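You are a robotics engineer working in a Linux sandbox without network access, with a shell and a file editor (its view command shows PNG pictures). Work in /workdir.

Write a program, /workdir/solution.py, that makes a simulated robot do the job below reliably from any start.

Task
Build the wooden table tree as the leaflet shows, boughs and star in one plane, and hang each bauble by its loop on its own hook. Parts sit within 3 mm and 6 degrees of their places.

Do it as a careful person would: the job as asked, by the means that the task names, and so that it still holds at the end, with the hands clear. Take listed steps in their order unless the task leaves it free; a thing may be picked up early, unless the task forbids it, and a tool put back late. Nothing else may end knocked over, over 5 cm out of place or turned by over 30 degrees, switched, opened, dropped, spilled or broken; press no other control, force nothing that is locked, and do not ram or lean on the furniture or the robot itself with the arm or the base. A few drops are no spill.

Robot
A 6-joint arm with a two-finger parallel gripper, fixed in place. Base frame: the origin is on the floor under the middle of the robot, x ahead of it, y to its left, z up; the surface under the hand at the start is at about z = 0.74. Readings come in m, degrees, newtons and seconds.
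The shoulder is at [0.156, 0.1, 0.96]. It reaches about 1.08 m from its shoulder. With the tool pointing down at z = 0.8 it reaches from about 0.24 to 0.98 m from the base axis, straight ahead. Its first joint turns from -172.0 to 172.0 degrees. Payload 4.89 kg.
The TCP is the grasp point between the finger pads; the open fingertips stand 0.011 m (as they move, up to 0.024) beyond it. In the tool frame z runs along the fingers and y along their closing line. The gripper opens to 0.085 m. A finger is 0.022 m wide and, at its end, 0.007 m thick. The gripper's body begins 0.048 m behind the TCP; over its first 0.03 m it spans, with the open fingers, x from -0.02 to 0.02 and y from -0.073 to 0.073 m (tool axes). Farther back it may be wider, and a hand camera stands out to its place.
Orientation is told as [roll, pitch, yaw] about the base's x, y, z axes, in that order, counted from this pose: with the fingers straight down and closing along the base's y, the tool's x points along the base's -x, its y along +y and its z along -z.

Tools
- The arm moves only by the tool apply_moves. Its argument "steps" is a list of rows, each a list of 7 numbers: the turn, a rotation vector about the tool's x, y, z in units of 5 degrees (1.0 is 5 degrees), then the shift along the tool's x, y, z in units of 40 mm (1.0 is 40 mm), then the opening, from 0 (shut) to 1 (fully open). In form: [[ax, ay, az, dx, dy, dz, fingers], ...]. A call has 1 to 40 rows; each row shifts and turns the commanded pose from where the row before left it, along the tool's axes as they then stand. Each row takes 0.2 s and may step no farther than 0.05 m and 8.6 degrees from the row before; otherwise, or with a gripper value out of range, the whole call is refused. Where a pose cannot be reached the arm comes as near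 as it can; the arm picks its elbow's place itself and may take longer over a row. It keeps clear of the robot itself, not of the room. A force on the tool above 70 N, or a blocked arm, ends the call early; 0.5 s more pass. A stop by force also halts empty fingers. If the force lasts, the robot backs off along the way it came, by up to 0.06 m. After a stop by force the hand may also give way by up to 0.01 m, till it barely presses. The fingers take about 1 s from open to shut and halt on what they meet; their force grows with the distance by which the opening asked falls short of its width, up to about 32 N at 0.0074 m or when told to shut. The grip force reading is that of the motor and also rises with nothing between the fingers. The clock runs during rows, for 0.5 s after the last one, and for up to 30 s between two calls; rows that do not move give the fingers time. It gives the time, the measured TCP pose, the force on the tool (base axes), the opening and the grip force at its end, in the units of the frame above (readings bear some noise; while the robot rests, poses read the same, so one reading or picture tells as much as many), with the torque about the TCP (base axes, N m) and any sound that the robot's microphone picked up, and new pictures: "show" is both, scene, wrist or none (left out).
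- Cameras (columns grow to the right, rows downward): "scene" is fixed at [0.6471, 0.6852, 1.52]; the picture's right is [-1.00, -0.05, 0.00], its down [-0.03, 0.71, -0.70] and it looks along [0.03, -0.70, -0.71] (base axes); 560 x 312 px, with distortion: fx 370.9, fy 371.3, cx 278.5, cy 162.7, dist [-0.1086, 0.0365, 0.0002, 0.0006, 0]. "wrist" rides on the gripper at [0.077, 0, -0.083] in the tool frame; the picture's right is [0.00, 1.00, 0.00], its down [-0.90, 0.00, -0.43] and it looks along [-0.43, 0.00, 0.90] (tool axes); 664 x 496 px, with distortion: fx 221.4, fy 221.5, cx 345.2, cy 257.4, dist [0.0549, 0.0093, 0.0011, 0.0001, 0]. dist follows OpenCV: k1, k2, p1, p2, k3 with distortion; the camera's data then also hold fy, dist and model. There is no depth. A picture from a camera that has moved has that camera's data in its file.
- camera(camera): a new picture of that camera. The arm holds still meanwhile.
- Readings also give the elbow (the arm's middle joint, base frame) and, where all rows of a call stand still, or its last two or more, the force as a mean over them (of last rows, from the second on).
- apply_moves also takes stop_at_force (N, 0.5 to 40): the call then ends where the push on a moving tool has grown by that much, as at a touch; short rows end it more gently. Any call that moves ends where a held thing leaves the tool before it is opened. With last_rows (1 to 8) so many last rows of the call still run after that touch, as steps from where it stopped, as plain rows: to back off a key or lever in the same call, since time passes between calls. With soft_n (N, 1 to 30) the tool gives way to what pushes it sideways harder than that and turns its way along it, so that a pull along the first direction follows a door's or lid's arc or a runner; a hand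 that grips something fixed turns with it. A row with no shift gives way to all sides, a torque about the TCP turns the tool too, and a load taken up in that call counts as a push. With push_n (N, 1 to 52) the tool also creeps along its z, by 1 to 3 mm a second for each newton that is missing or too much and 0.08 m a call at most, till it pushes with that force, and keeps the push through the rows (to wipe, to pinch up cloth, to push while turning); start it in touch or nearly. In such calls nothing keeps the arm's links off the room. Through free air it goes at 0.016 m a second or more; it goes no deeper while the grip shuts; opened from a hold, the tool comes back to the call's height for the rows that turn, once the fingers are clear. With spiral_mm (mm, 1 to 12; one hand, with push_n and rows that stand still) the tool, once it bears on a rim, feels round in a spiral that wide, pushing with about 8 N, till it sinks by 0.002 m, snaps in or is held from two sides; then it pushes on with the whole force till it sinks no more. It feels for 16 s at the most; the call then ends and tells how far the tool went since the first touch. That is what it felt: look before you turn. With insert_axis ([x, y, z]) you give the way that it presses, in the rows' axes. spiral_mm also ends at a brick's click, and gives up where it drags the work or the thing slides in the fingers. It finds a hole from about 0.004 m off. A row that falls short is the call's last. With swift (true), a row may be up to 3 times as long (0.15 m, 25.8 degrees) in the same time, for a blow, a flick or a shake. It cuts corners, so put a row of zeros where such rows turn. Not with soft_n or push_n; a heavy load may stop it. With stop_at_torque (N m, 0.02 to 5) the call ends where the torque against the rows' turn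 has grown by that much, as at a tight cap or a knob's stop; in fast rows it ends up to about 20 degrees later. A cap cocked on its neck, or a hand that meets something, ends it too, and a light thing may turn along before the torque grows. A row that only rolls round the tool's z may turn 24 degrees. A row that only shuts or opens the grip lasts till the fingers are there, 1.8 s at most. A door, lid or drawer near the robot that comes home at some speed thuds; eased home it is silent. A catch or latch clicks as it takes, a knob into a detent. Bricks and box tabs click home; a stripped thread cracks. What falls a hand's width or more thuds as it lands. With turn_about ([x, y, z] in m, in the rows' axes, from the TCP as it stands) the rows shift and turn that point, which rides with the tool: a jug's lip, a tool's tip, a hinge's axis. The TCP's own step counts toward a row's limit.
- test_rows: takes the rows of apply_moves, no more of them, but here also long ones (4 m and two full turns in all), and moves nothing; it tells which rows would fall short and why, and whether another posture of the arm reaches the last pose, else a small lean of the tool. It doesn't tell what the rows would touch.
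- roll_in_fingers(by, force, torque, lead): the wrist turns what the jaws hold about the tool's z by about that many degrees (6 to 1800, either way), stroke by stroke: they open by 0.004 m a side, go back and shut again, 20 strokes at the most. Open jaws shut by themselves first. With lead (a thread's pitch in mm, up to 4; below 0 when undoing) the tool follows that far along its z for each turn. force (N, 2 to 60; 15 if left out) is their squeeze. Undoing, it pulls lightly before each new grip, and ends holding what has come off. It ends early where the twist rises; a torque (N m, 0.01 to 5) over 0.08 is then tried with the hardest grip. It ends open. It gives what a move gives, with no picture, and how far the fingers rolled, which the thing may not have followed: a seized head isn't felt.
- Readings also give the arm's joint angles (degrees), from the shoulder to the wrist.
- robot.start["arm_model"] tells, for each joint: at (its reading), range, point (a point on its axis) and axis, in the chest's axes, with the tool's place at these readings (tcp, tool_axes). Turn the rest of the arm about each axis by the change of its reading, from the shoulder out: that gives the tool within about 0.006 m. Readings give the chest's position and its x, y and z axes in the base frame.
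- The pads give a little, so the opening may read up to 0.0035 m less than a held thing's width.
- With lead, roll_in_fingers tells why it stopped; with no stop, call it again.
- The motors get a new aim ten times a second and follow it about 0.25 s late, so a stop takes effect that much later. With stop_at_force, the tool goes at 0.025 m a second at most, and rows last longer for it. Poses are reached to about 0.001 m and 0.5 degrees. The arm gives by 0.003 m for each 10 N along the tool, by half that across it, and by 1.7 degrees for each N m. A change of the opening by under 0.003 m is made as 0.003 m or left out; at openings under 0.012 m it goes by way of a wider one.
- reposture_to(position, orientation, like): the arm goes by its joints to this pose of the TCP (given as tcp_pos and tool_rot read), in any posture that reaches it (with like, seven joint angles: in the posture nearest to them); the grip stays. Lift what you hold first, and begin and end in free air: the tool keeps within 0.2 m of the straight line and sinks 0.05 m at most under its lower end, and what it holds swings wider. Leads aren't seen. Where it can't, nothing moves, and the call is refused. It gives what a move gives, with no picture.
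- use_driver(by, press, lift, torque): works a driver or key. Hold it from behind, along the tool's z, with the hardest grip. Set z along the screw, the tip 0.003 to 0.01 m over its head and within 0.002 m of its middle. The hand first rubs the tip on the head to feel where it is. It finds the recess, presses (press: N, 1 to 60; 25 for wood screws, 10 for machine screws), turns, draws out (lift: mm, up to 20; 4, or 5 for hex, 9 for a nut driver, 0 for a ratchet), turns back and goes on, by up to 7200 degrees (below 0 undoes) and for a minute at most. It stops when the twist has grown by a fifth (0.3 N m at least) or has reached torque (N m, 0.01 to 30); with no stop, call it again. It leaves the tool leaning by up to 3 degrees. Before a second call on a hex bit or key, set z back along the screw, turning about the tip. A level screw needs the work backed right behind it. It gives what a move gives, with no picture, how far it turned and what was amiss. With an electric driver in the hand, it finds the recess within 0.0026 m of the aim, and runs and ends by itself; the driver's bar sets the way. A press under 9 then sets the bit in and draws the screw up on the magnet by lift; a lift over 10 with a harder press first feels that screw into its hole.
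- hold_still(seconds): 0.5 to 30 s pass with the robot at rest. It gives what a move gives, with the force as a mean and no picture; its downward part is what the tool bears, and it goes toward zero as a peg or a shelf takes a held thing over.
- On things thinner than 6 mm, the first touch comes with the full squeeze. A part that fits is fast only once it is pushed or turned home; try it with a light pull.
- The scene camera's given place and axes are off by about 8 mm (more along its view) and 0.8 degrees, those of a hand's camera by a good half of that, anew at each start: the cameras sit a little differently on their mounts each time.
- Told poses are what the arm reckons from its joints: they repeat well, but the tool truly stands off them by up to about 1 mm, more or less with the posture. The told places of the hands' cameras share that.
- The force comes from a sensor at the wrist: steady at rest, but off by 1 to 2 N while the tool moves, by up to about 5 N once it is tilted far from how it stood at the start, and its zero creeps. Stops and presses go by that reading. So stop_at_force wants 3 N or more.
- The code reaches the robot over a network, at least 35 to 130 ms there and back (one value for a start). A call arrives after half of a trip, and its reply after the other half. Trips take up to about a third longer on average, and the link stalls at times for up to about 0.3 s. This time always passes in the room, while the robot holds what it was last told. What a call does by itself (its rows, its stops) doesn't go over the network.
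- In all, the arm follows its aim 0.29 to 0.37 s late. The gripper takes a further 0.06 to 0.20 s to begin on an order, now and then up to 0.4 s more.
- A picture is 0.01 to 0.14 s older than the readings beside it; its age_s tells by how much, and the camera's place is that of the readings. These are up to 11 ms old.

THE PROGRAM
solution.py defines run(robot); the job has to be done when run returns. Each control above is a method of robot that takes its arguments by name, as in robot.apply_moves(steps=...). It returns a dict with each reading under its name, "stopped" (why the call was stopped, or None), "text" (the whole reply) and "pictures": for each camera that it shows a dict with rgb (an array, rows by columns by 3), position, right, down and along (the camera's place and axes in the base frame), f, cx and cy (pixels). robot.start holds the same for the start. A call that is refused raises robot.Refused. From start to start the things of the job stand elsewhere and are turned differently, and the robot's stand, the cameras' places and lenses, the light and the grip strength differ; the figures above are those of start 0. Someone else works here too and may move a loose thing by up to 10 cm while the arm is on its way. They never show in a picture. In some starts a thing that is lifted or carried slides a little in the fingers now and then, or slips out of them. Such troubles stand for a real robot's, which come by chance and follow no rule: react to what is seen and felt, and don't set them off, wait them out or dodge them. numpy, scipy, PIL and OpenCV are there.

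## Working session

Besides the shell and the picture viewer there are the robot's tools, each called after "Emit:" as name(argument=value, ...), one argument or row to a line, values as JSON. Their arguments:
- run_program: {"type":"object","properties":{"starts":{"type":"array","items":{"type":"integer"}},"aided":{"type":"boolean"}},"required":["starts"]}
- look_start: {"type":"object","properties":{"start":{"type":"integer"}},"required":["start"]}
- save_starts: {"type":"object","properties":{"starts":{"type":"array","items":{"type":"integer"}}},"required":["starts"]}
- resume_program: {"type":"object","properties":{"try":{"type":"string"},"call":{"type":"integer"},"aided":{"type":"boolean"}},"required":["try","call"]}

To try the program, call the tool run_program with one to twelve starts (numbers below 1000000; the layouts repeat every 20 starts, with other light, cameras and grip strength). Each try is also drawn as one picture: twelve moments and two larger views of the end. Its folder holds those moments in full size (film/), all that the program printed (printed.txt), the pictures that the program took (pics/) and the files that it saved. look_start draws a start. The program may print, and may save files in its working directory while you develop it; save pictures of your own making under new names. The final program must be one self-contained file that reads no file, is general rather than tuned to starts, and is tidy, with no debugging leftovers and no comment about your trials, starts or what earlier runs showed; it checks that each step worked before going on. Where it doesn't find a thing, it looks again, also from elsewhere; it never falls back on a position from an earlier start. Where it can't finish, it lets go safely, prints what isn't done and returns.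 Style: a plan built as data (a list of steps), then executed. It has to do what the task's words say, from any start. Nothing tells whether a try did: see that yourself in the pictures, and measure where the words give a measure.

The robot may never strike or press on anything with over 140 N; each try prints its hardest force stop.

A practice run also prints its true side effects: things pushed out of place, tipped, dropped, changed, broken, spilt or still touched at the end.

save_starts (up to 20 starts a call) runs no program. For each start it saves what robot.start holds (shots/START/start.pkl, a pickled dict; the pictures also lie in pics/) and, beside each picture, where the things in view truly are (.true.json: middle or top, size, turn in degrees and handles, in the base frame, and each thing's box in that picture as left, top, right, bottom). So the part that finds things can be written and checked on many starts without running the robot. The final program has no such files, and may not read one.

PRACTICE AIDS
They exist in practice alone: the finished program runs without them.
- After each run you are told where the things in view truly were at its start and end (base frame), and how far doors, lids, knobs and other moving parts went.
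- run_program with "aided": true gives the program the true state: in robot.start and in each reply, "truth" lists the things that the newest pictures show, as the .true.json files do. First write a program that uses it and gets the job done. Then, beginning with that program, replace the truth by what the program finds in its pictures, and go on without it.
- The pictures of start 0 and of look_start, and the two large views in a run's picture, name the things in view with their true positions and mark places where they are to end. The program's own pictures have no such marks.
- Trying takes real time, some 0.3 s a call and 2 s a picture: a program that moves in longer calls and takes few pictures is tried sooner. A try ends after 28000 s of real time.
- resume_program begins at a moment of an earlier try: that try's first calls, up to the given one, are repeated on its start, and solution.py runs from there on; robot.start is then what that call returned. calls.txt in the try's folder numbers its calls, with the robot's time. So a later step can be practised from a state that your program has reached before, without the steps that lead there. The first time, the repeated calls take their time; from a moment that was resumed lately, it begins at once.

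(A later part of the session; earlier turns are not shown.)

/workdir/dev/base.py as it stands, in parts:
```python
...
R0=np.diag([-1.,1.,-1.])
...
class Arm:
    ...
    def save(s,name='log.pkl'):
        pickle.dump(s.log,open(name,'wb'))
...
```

View /workdir/v/a.png

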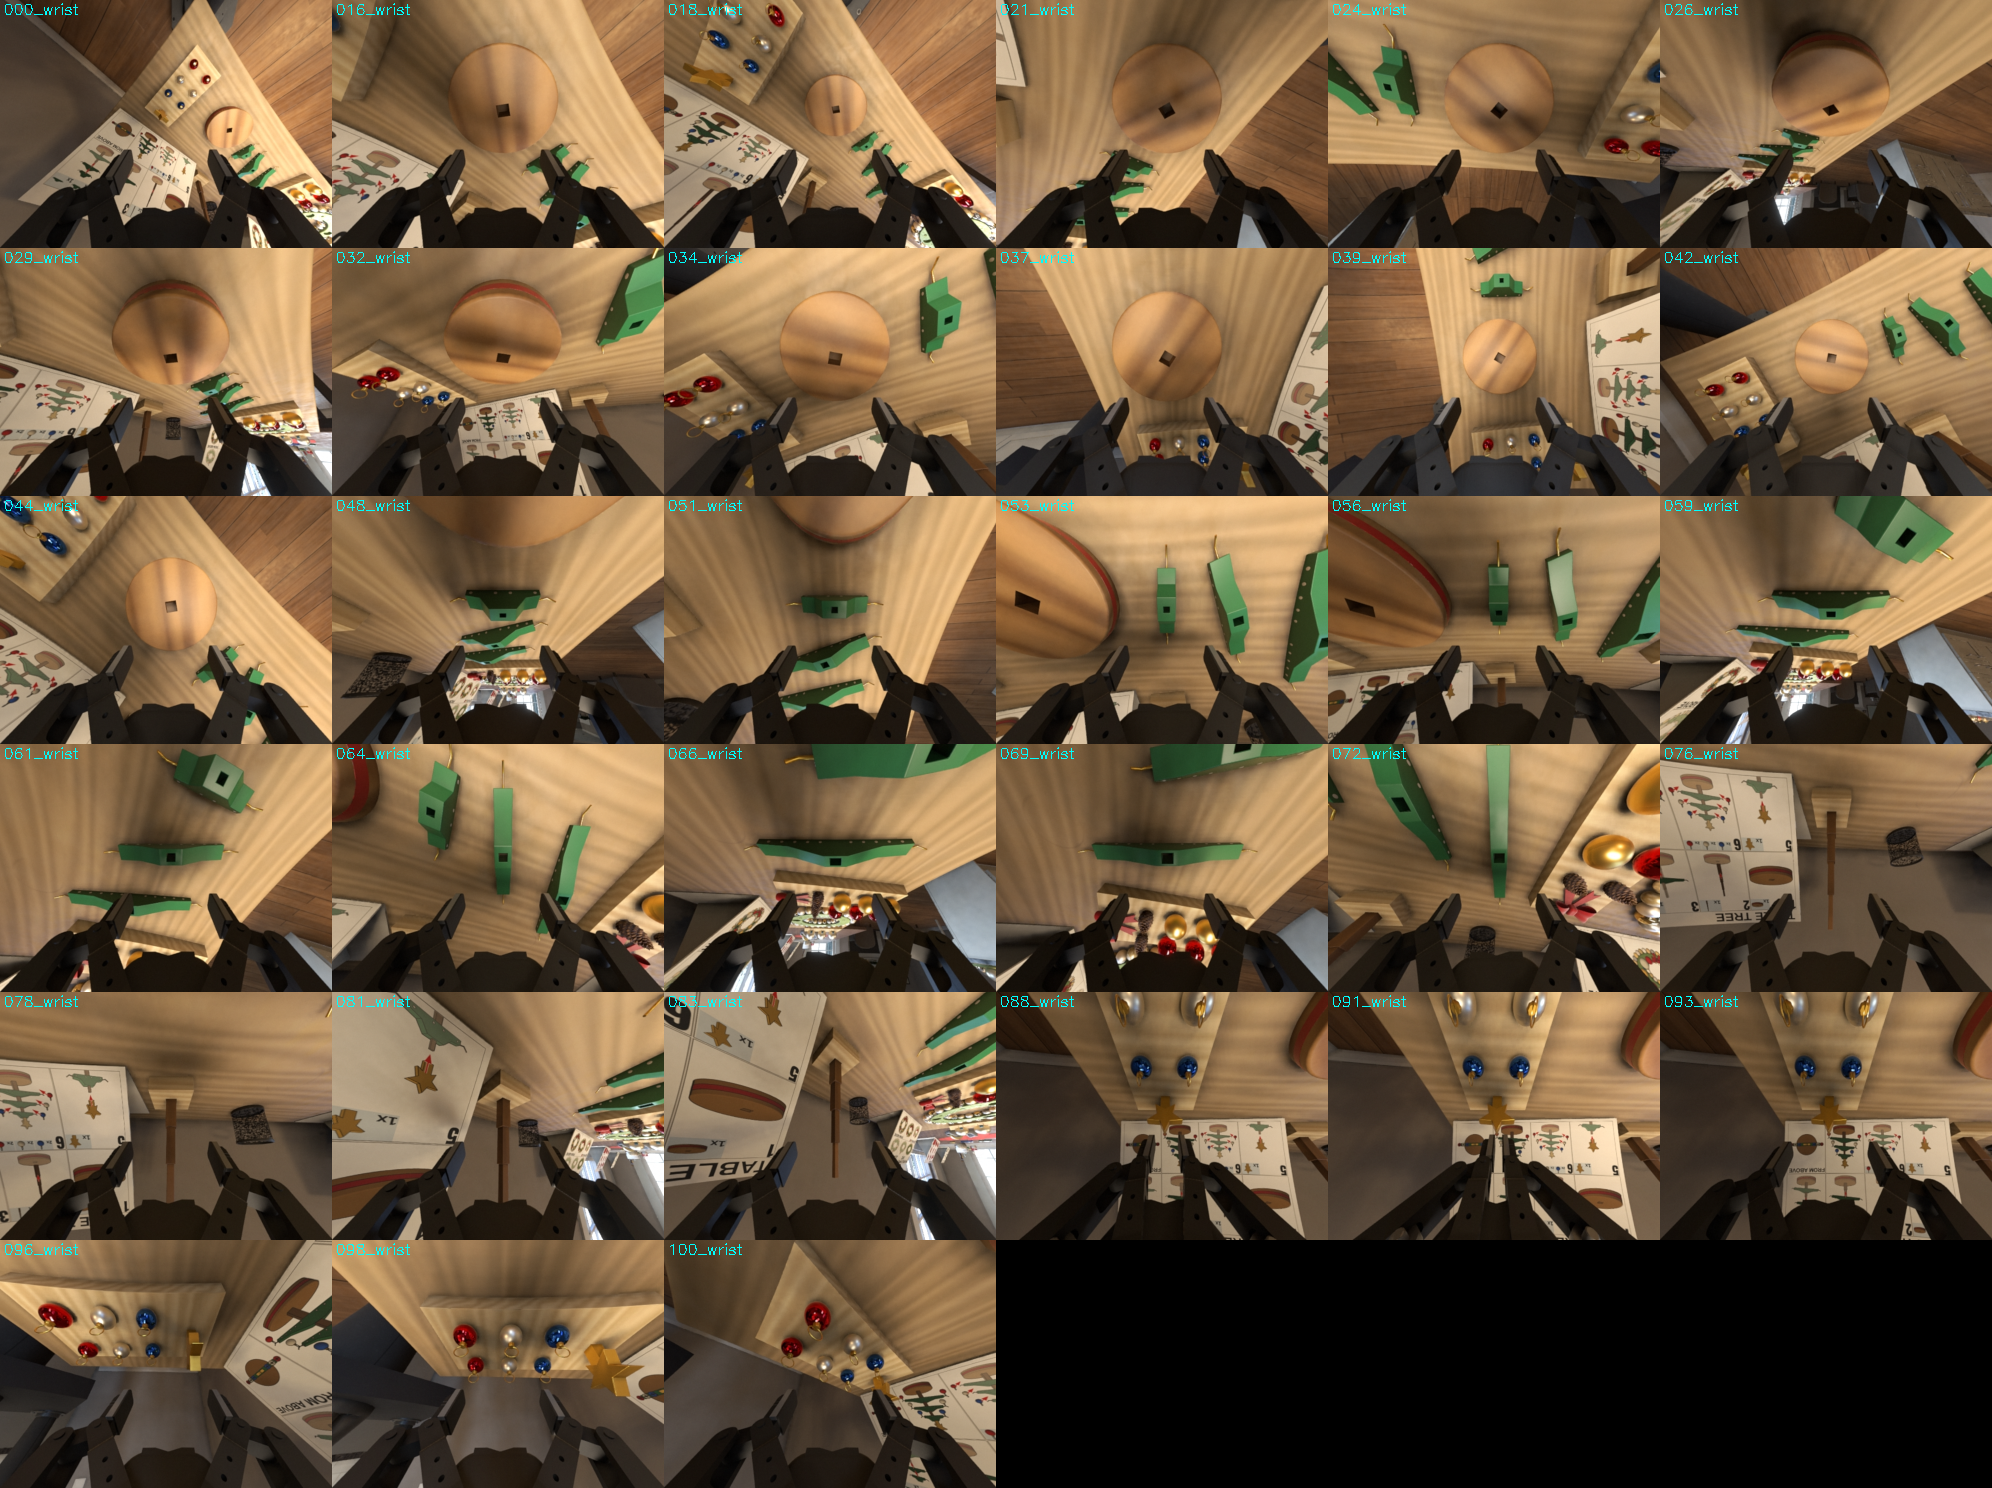

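```bash
cd /workdir; cat > dev/vis0.py <<'EOF'
import pickle, numpy as np, cv2
from scipy.spatial.transform import Rotation as Rot
from scipy.optimize import least_squares
class View:
    eye=np.zeros(6)
    def __init__(s,pic):
        s.rgb=pic['rgb']; s.img=pic['rgb'].astype(np.float32)
        A=np.array([pic['right'],pic['down'],pic['along']],float).T
        u,_,vt=np.linalg.svd(A); s.R0=u@vt; s.p0=np.array(pic['position'],float)
        s.f=np.array([pic['f'],pic['fy']]); s.c=np.array([pic['cx'],pic['cy']]); s.dist=np.array(pic['dist'],float)
    def pose(s,eye=None):
        e=View.eye if eye is None else eye
        return s.R0@Rot.from_rotvec(e[3:]).as_matrix(), s.p0+s.R0@e[:3]
    def project(s,P,eye=None):
        R,p=s.pose(eye); q=(np.asarray(P,float)-p)@R
        x,y=q[...,0]/q[...,2],q[...,1]/q[...,2]; r=x*x+y*y; k1,k2,p1,p2,k3=s.dist
        g=1+r*(k1+r*(k2+r*k3))
        return np.stack([x*g+2*p1*x*y+p2*(r+2*x*x),y*g+p1*(r+2*y*y)+2*p2*x*y],-1)*s.f+s.c
    def ray(s,uv):
        K=np.array([[s.f[0],0,s.c[0]],[0,s.f[1],s.c[1]],[0,0,1]])
        n=cv2.undistortPointsIter(np.asarray(uv,float).reshape(-1,1,2),K,s.dist,None,None,(3,50,1e-9)).reshape(-1,2)
        R,p=s.pose(); return p,np.c_[n,np.ones(len(n))]@R.T
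    def on_plane(s,uv,n,d):
        p,r=s.ray(uv); n=np.array(n,float); return p+r*((d-p@n)/(r@n))[:,None]
    def sample(s,uv):
        uv=uv.astype(np.float32); sh=uv.shape[:-1]; m=uv.reshape(sh[0],-1,2)
        return cv2.remap(s.img,m[...,0],m[...,1],cv2.INTER_CUBIC,borderMode=cv2.BORDER_REPLICATE).reshape(*sh,3)
    def plane_img(s,o,ex,ey,w,h,res):
        xs=np.arange(-w/2,w/2+res/2,res); ys=np.arange(-h/2,h/2+res/2,res)
        P=np.array(o)+xs[None,:,None]*np.array(ex)+ys[:,None,None]*np.array(ey)
        return np.clip(s.sample(s.project(P)),0,255).astype(np.uint8)
def edges(v,P,T,L):
    uv=v.project(P); t=v.project(P+T*1e-4)-uv; t/=np.linalg.norm(t,axis=1,keepdims=True); n=np.c_[-t[:,1],t[:,0]]
    o=np.arange(-L-1,L+1.01,0.25)
    prof=sum(v.sample(uv[:,None]+o[None,:,None]*n[:,None]+k*t[:,None]) for k in (-1,0,1))/3
    g=np.linalg.norm(prof[:,4:]-prof[:,:-4],axis=2); o=o[2:-2]
    i=np.clip(g[:,2:-2].argmax(1)+2,2,len(o)-3); r=np.arange(len(i))
    a,b,c=g[r,i-2],g[r,i],g[r,i+2]
    d=o[i]+0.5*np.clip(0.5*(a-c)/np.minimum(a-2*b+c,-1e-6),-1,1)
    return uv+d[:,None]*n,n,b
def load(run):
    return [View(r['pictures']['wrist']) for r in pickle.load(open(f'runs/{run}/log.pkl','rb')) if r.get('pictures') and 'wrist' in r['pictures']]
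EOF
cat > dev/cal0.py <<'EOF'
import sys; sys.path.insert(0,'dev')
from vis0 import *
V=load('003_start0')
def sq(x):
    c,s=np.cos(x[3]),np.sin(x[3]); R=np.array([[c,-s,0],[s,c,0],[0,0,1]]); P=[];T=[]
    for k in range(4):
        a=k*np.pi/2; n=np.array([np.cos(a),np.sin(a),0]); t=np.array([-n[1],n[0],0])
        for u in np.linspace(-.75,.75,7): P.append((n+t*u)*x[4]); T.append(t)
    return np.array(P)@R.T+x[:3],np.array(T)@R.T
for off in (0,-0.5,0.5):
  x=np.r_[0.592,0.003,0.776,np.radians(9),0.0105,np.zeros(6)]
  for v in V: v.c=np.array([345.2,257.4])+off
  for L in (9,7,5,3,2,2):
    View.eye=x[5:]; P,T=sq(x); M=[edges(v,P,T,L) for v in V[:12]]
    def res(x):
        P,_=sq(x); return np.concatenate([((v.project(P,x[5:])-m[0])*m[1]).sum(1) for v,m in zip(V,M)])
    x=least_squares(res,x,loss='soft_l1',f_scale=0.3 if L<4 else 1,x_scale=1e-3).x
  print(off,np.round(x[:3],4),np.degrees(x[3]),x[4]*2000,np.round(x[5:8]*1000,2),np.round(np.degrees(x[8:]),3),res(x).std())
  if off==0:
    print(np.round(res(x).reshape(12,4,7).mean(2),2)); np.save('dev/eye0.npy',x[5:])
EOF
python3 dev/cal0.py
```

```text
0 [0.5917 0.0031 0.7762] 9.141551245907824 20.16101031464057 [  2.91  -2.35 -11.2 ] [-0.639  0.009 -0.046] 0.17325936532686947
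[[ 0.   -0.1  -0.1   0.  ]
 [ 0.25  0.05  0.07  0.08]
 [ 0.18  0.03 -0.16 -0.02]
 [ 0.1   0.03  0.02 -0.07]
 [-0.03 -0.08  0.27  0.46]
 [ 0.37  0.2  -0.19 -0.01]
 [ 0.05  0.15 -0.02 -0.02]
 [-0.11 -0.2  -0.03 -0.01]
 [-0.07 -0.08 -0.08  0.04]
 [-0.05 -0.12  0.12  0.12]
 [-0.18  0.17  0.11 -0.12]
 [-0.23 -0.04  0.17 -0.28]]
-0.5 [0.5917 0.0031 0.7762] 9.21309698190136 20.165523523525028 [  2.91  -2.35 -11.15] [-0.512 -0.105 -0.136] 0.17412384137575088
0.5 [0.5917 0.0031 0.7761] 9.028259895865954 20.141286224405828 [  2.91  -2.36 -11.13] [-0.764  0.121  0.068] 0.17172402905322115
```

```bash
cd /workdir; cat > dev/meas0.py <<'EOF'
import sys; sys.path.insert(0,'dev')
from vis0 import *
V=load('003_start0'); W=load('002_start0'); View.eye=np.load('dev/eye0.npy')
def grid(im,w,h,res,z0=0):
    im=np.ascontiguousarray(im[::-1,:,::-1]); im=(255*(im/255.)**0.7).astype(np.uint8); o=im.copy()
    for x in np.arange(-200,201,10):
        u=int(round((x/1000+w/2)/res))
        cv2.line(o,(u,0),(u,9999),(255,255,255),1); cv2.putText(im,str(x),(u+2,12),0,0.4,(0,255,255),1)
    for z in np.arange(-200,301,10):
        u=int(round((h/2-(z/1000-z0))/res))
        cv2.line(o,(0,u),(9999,u),(255,255,255),1); cv2.putText(im,str(z),(2,u-2),0,0.4,(0,255,255),1)
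    return cv2.addWeighted(im,0.75,o,0.25,0)
def d(a): return np.array([np.cos(np.radians(a)),np.sin(np.radians(a)),0])
Z=np.array([0,0,1.]); out=[]
for v,c,yaw in ((V[12],[0.716,0.101],-49),(V[16],[0.799,0.151],-26),(V[19],[0.908,0.205],-32)):
    for off in (-0.012,0):
        o=np.r_[c,0.74+0.018]+d(yaw+90)*off
        out.append(grid(v.plane_img(o,d(yaw),Z,0.29,0.046,0.00015),0.29,0.046,0.00015,0.018))
cv2.imwrite('v/a.png',np.vstack(out))
EOF
python3 dev/meas0.py
```

```text
(no output)
```

View /workdir/v/a.png

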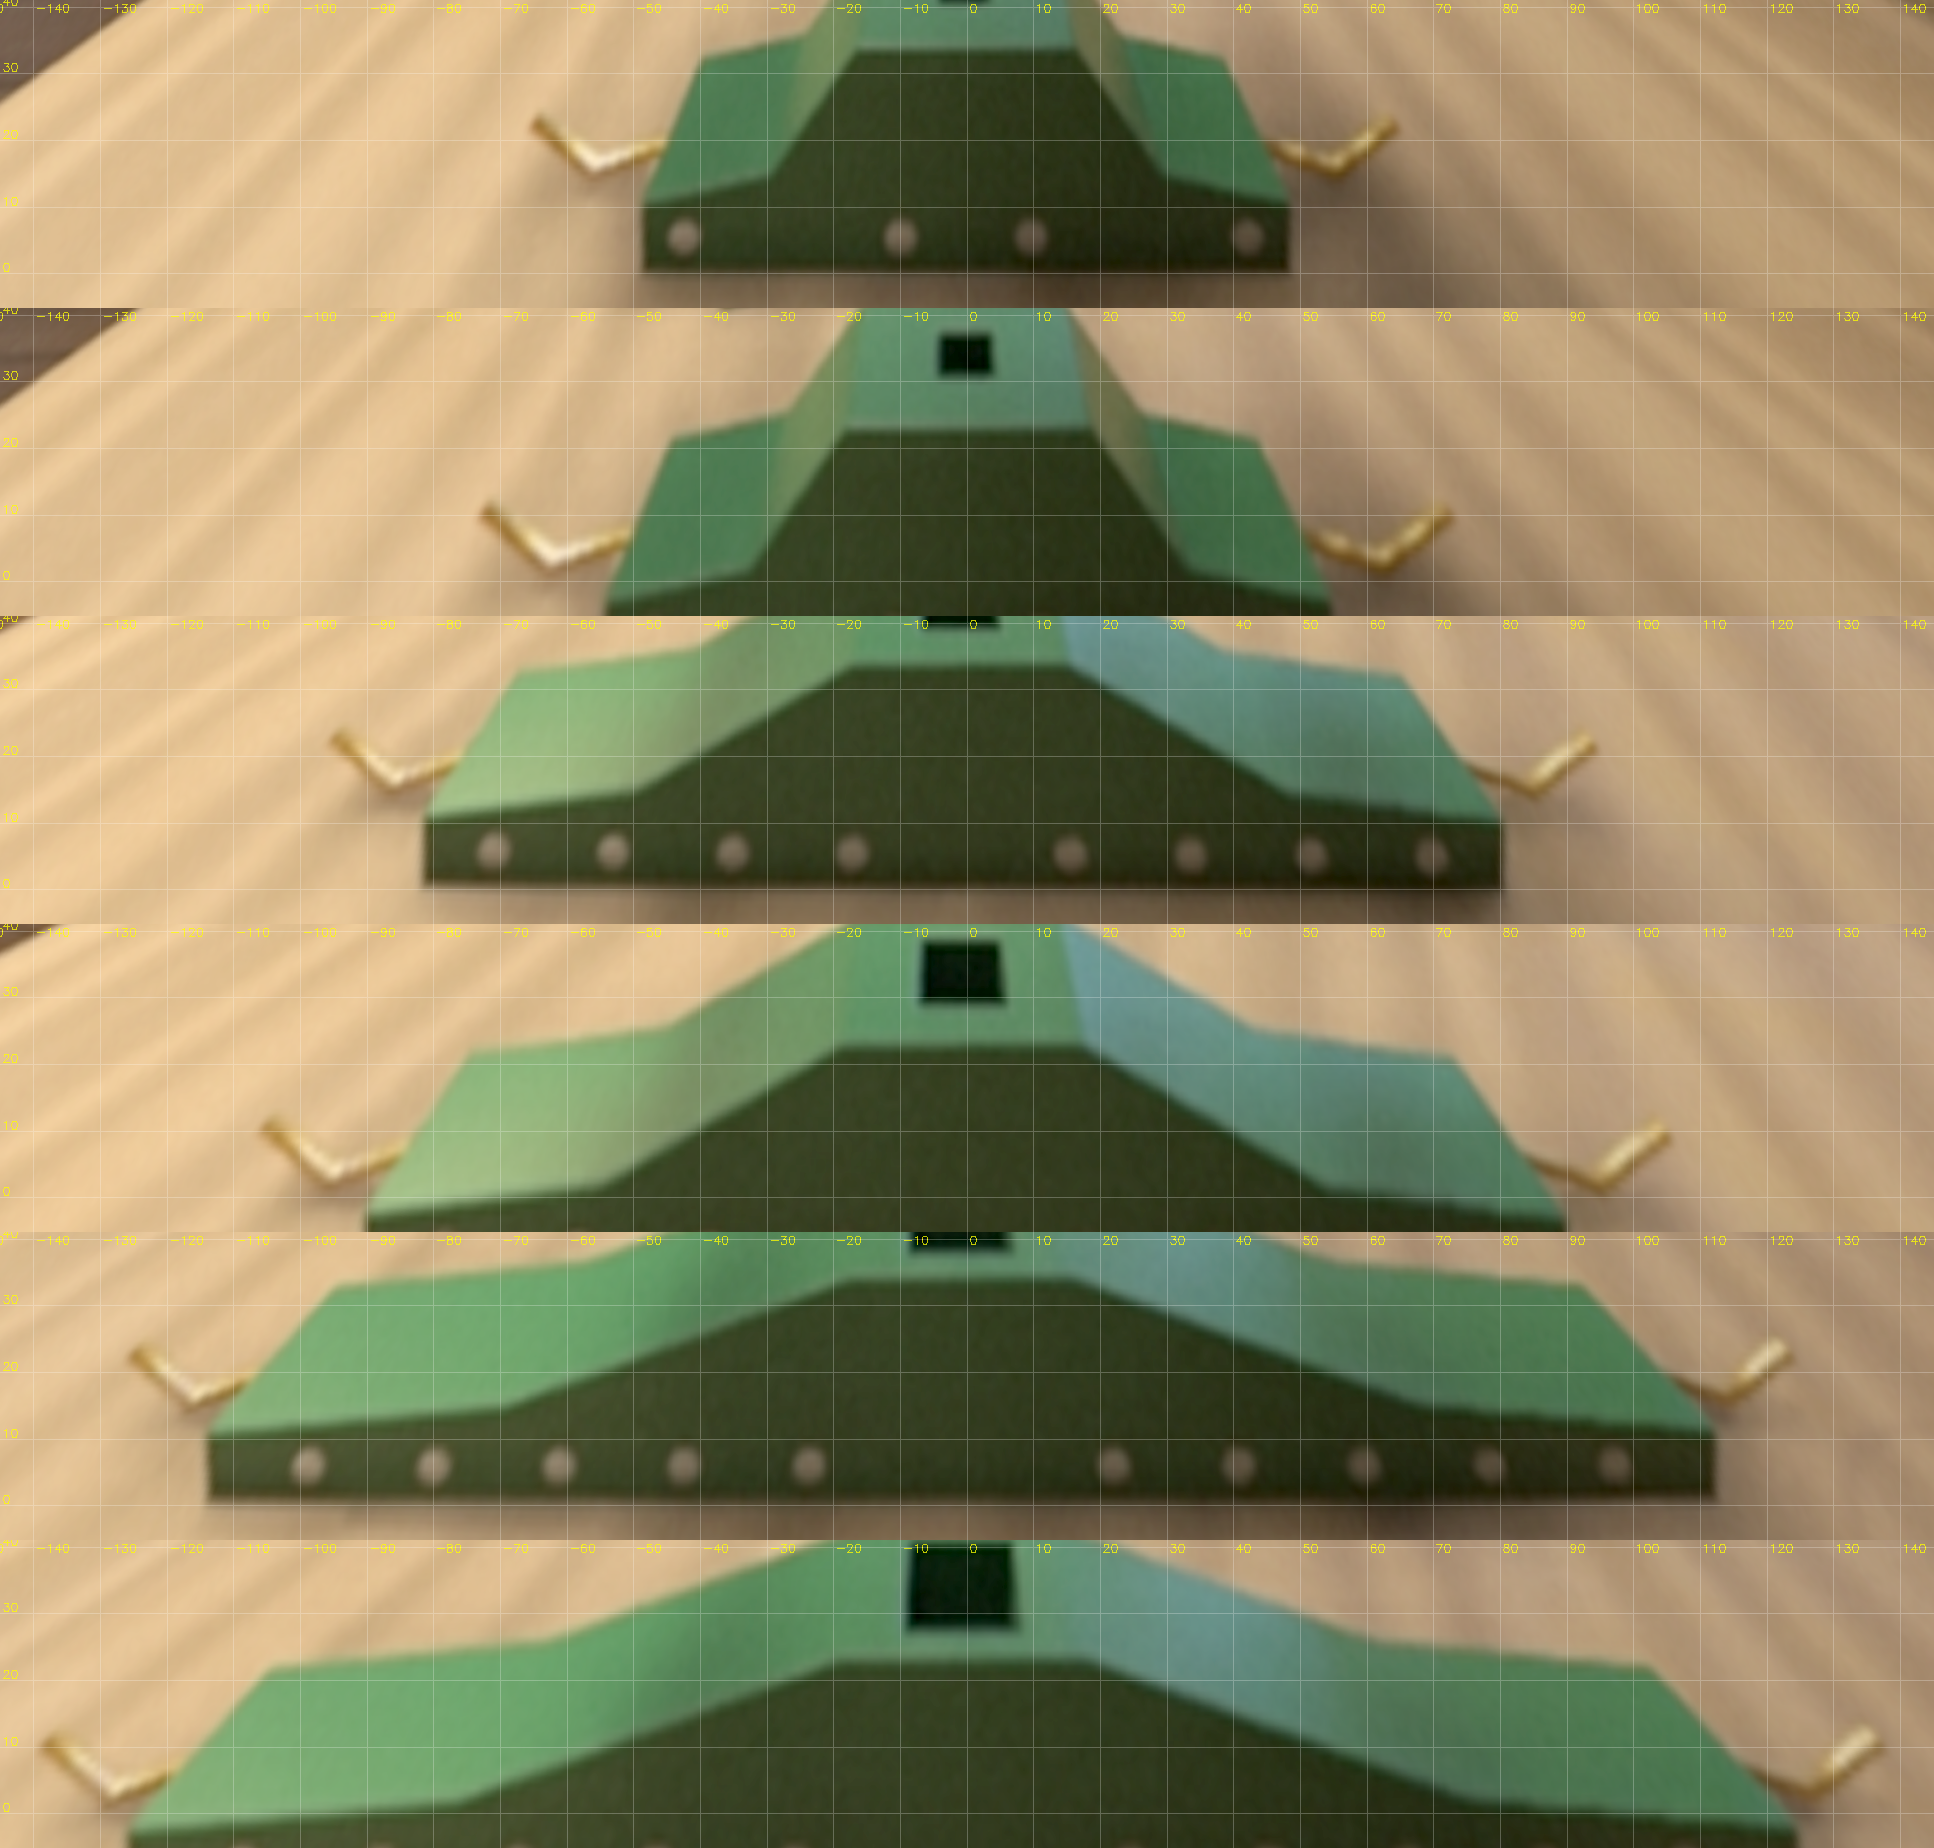

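```bash
cd /workdir; cat > dev/meas1.py <<'EOF'
exec(open('dev/meas0.py').read().split('Z=np')[0])
Z=np.array([0,0,1.]); out=[]
print(len(V),len(W))
# trunk, shown lying (x axis = height)
for v,yaw in ((W[11],-41),(W[12],-41),(V[22],-41)):
    o=np.r_[0.887,-0.088,0.745+0.135]-d(yaw)*0.006
    im=v.plane_img(o,Z,d(yaw+90),0.29,0.04,0.00015); out.append(grid(im,0.29,0.04,0.00015))
row=[]
o=np.r_[0.521,-0.253,0.766+0.037]-d(-43)*0.007
row.append(grid(W[15].plane_img(o,d(47),Z,0.08,0.09,0.000125),0.08,0.09,0.000125,0.037))
for v,c in ((W[17],[0.454,-0.148]),(V[30],[0.454,-0.148])):
    o=np.r_[c,0.762+0.025]
    row.append(grid(v.plane_img(o,d(-43),Z,0.048,0.054,0.000075),0.048,0.054,0.000075,0.025))
row=[cv2.resize(r,(644,721)) for r in row]
r=np.hstack(row); r=cv2.copyMakeBorder(r,0,0,0,out[0].shape[1]-r.shape[1],0)
cv2.imwrite('v/a.png',np.vstack(out+[r]))
EOF
python3 dev/meas1.py
```

```text
32 19
```

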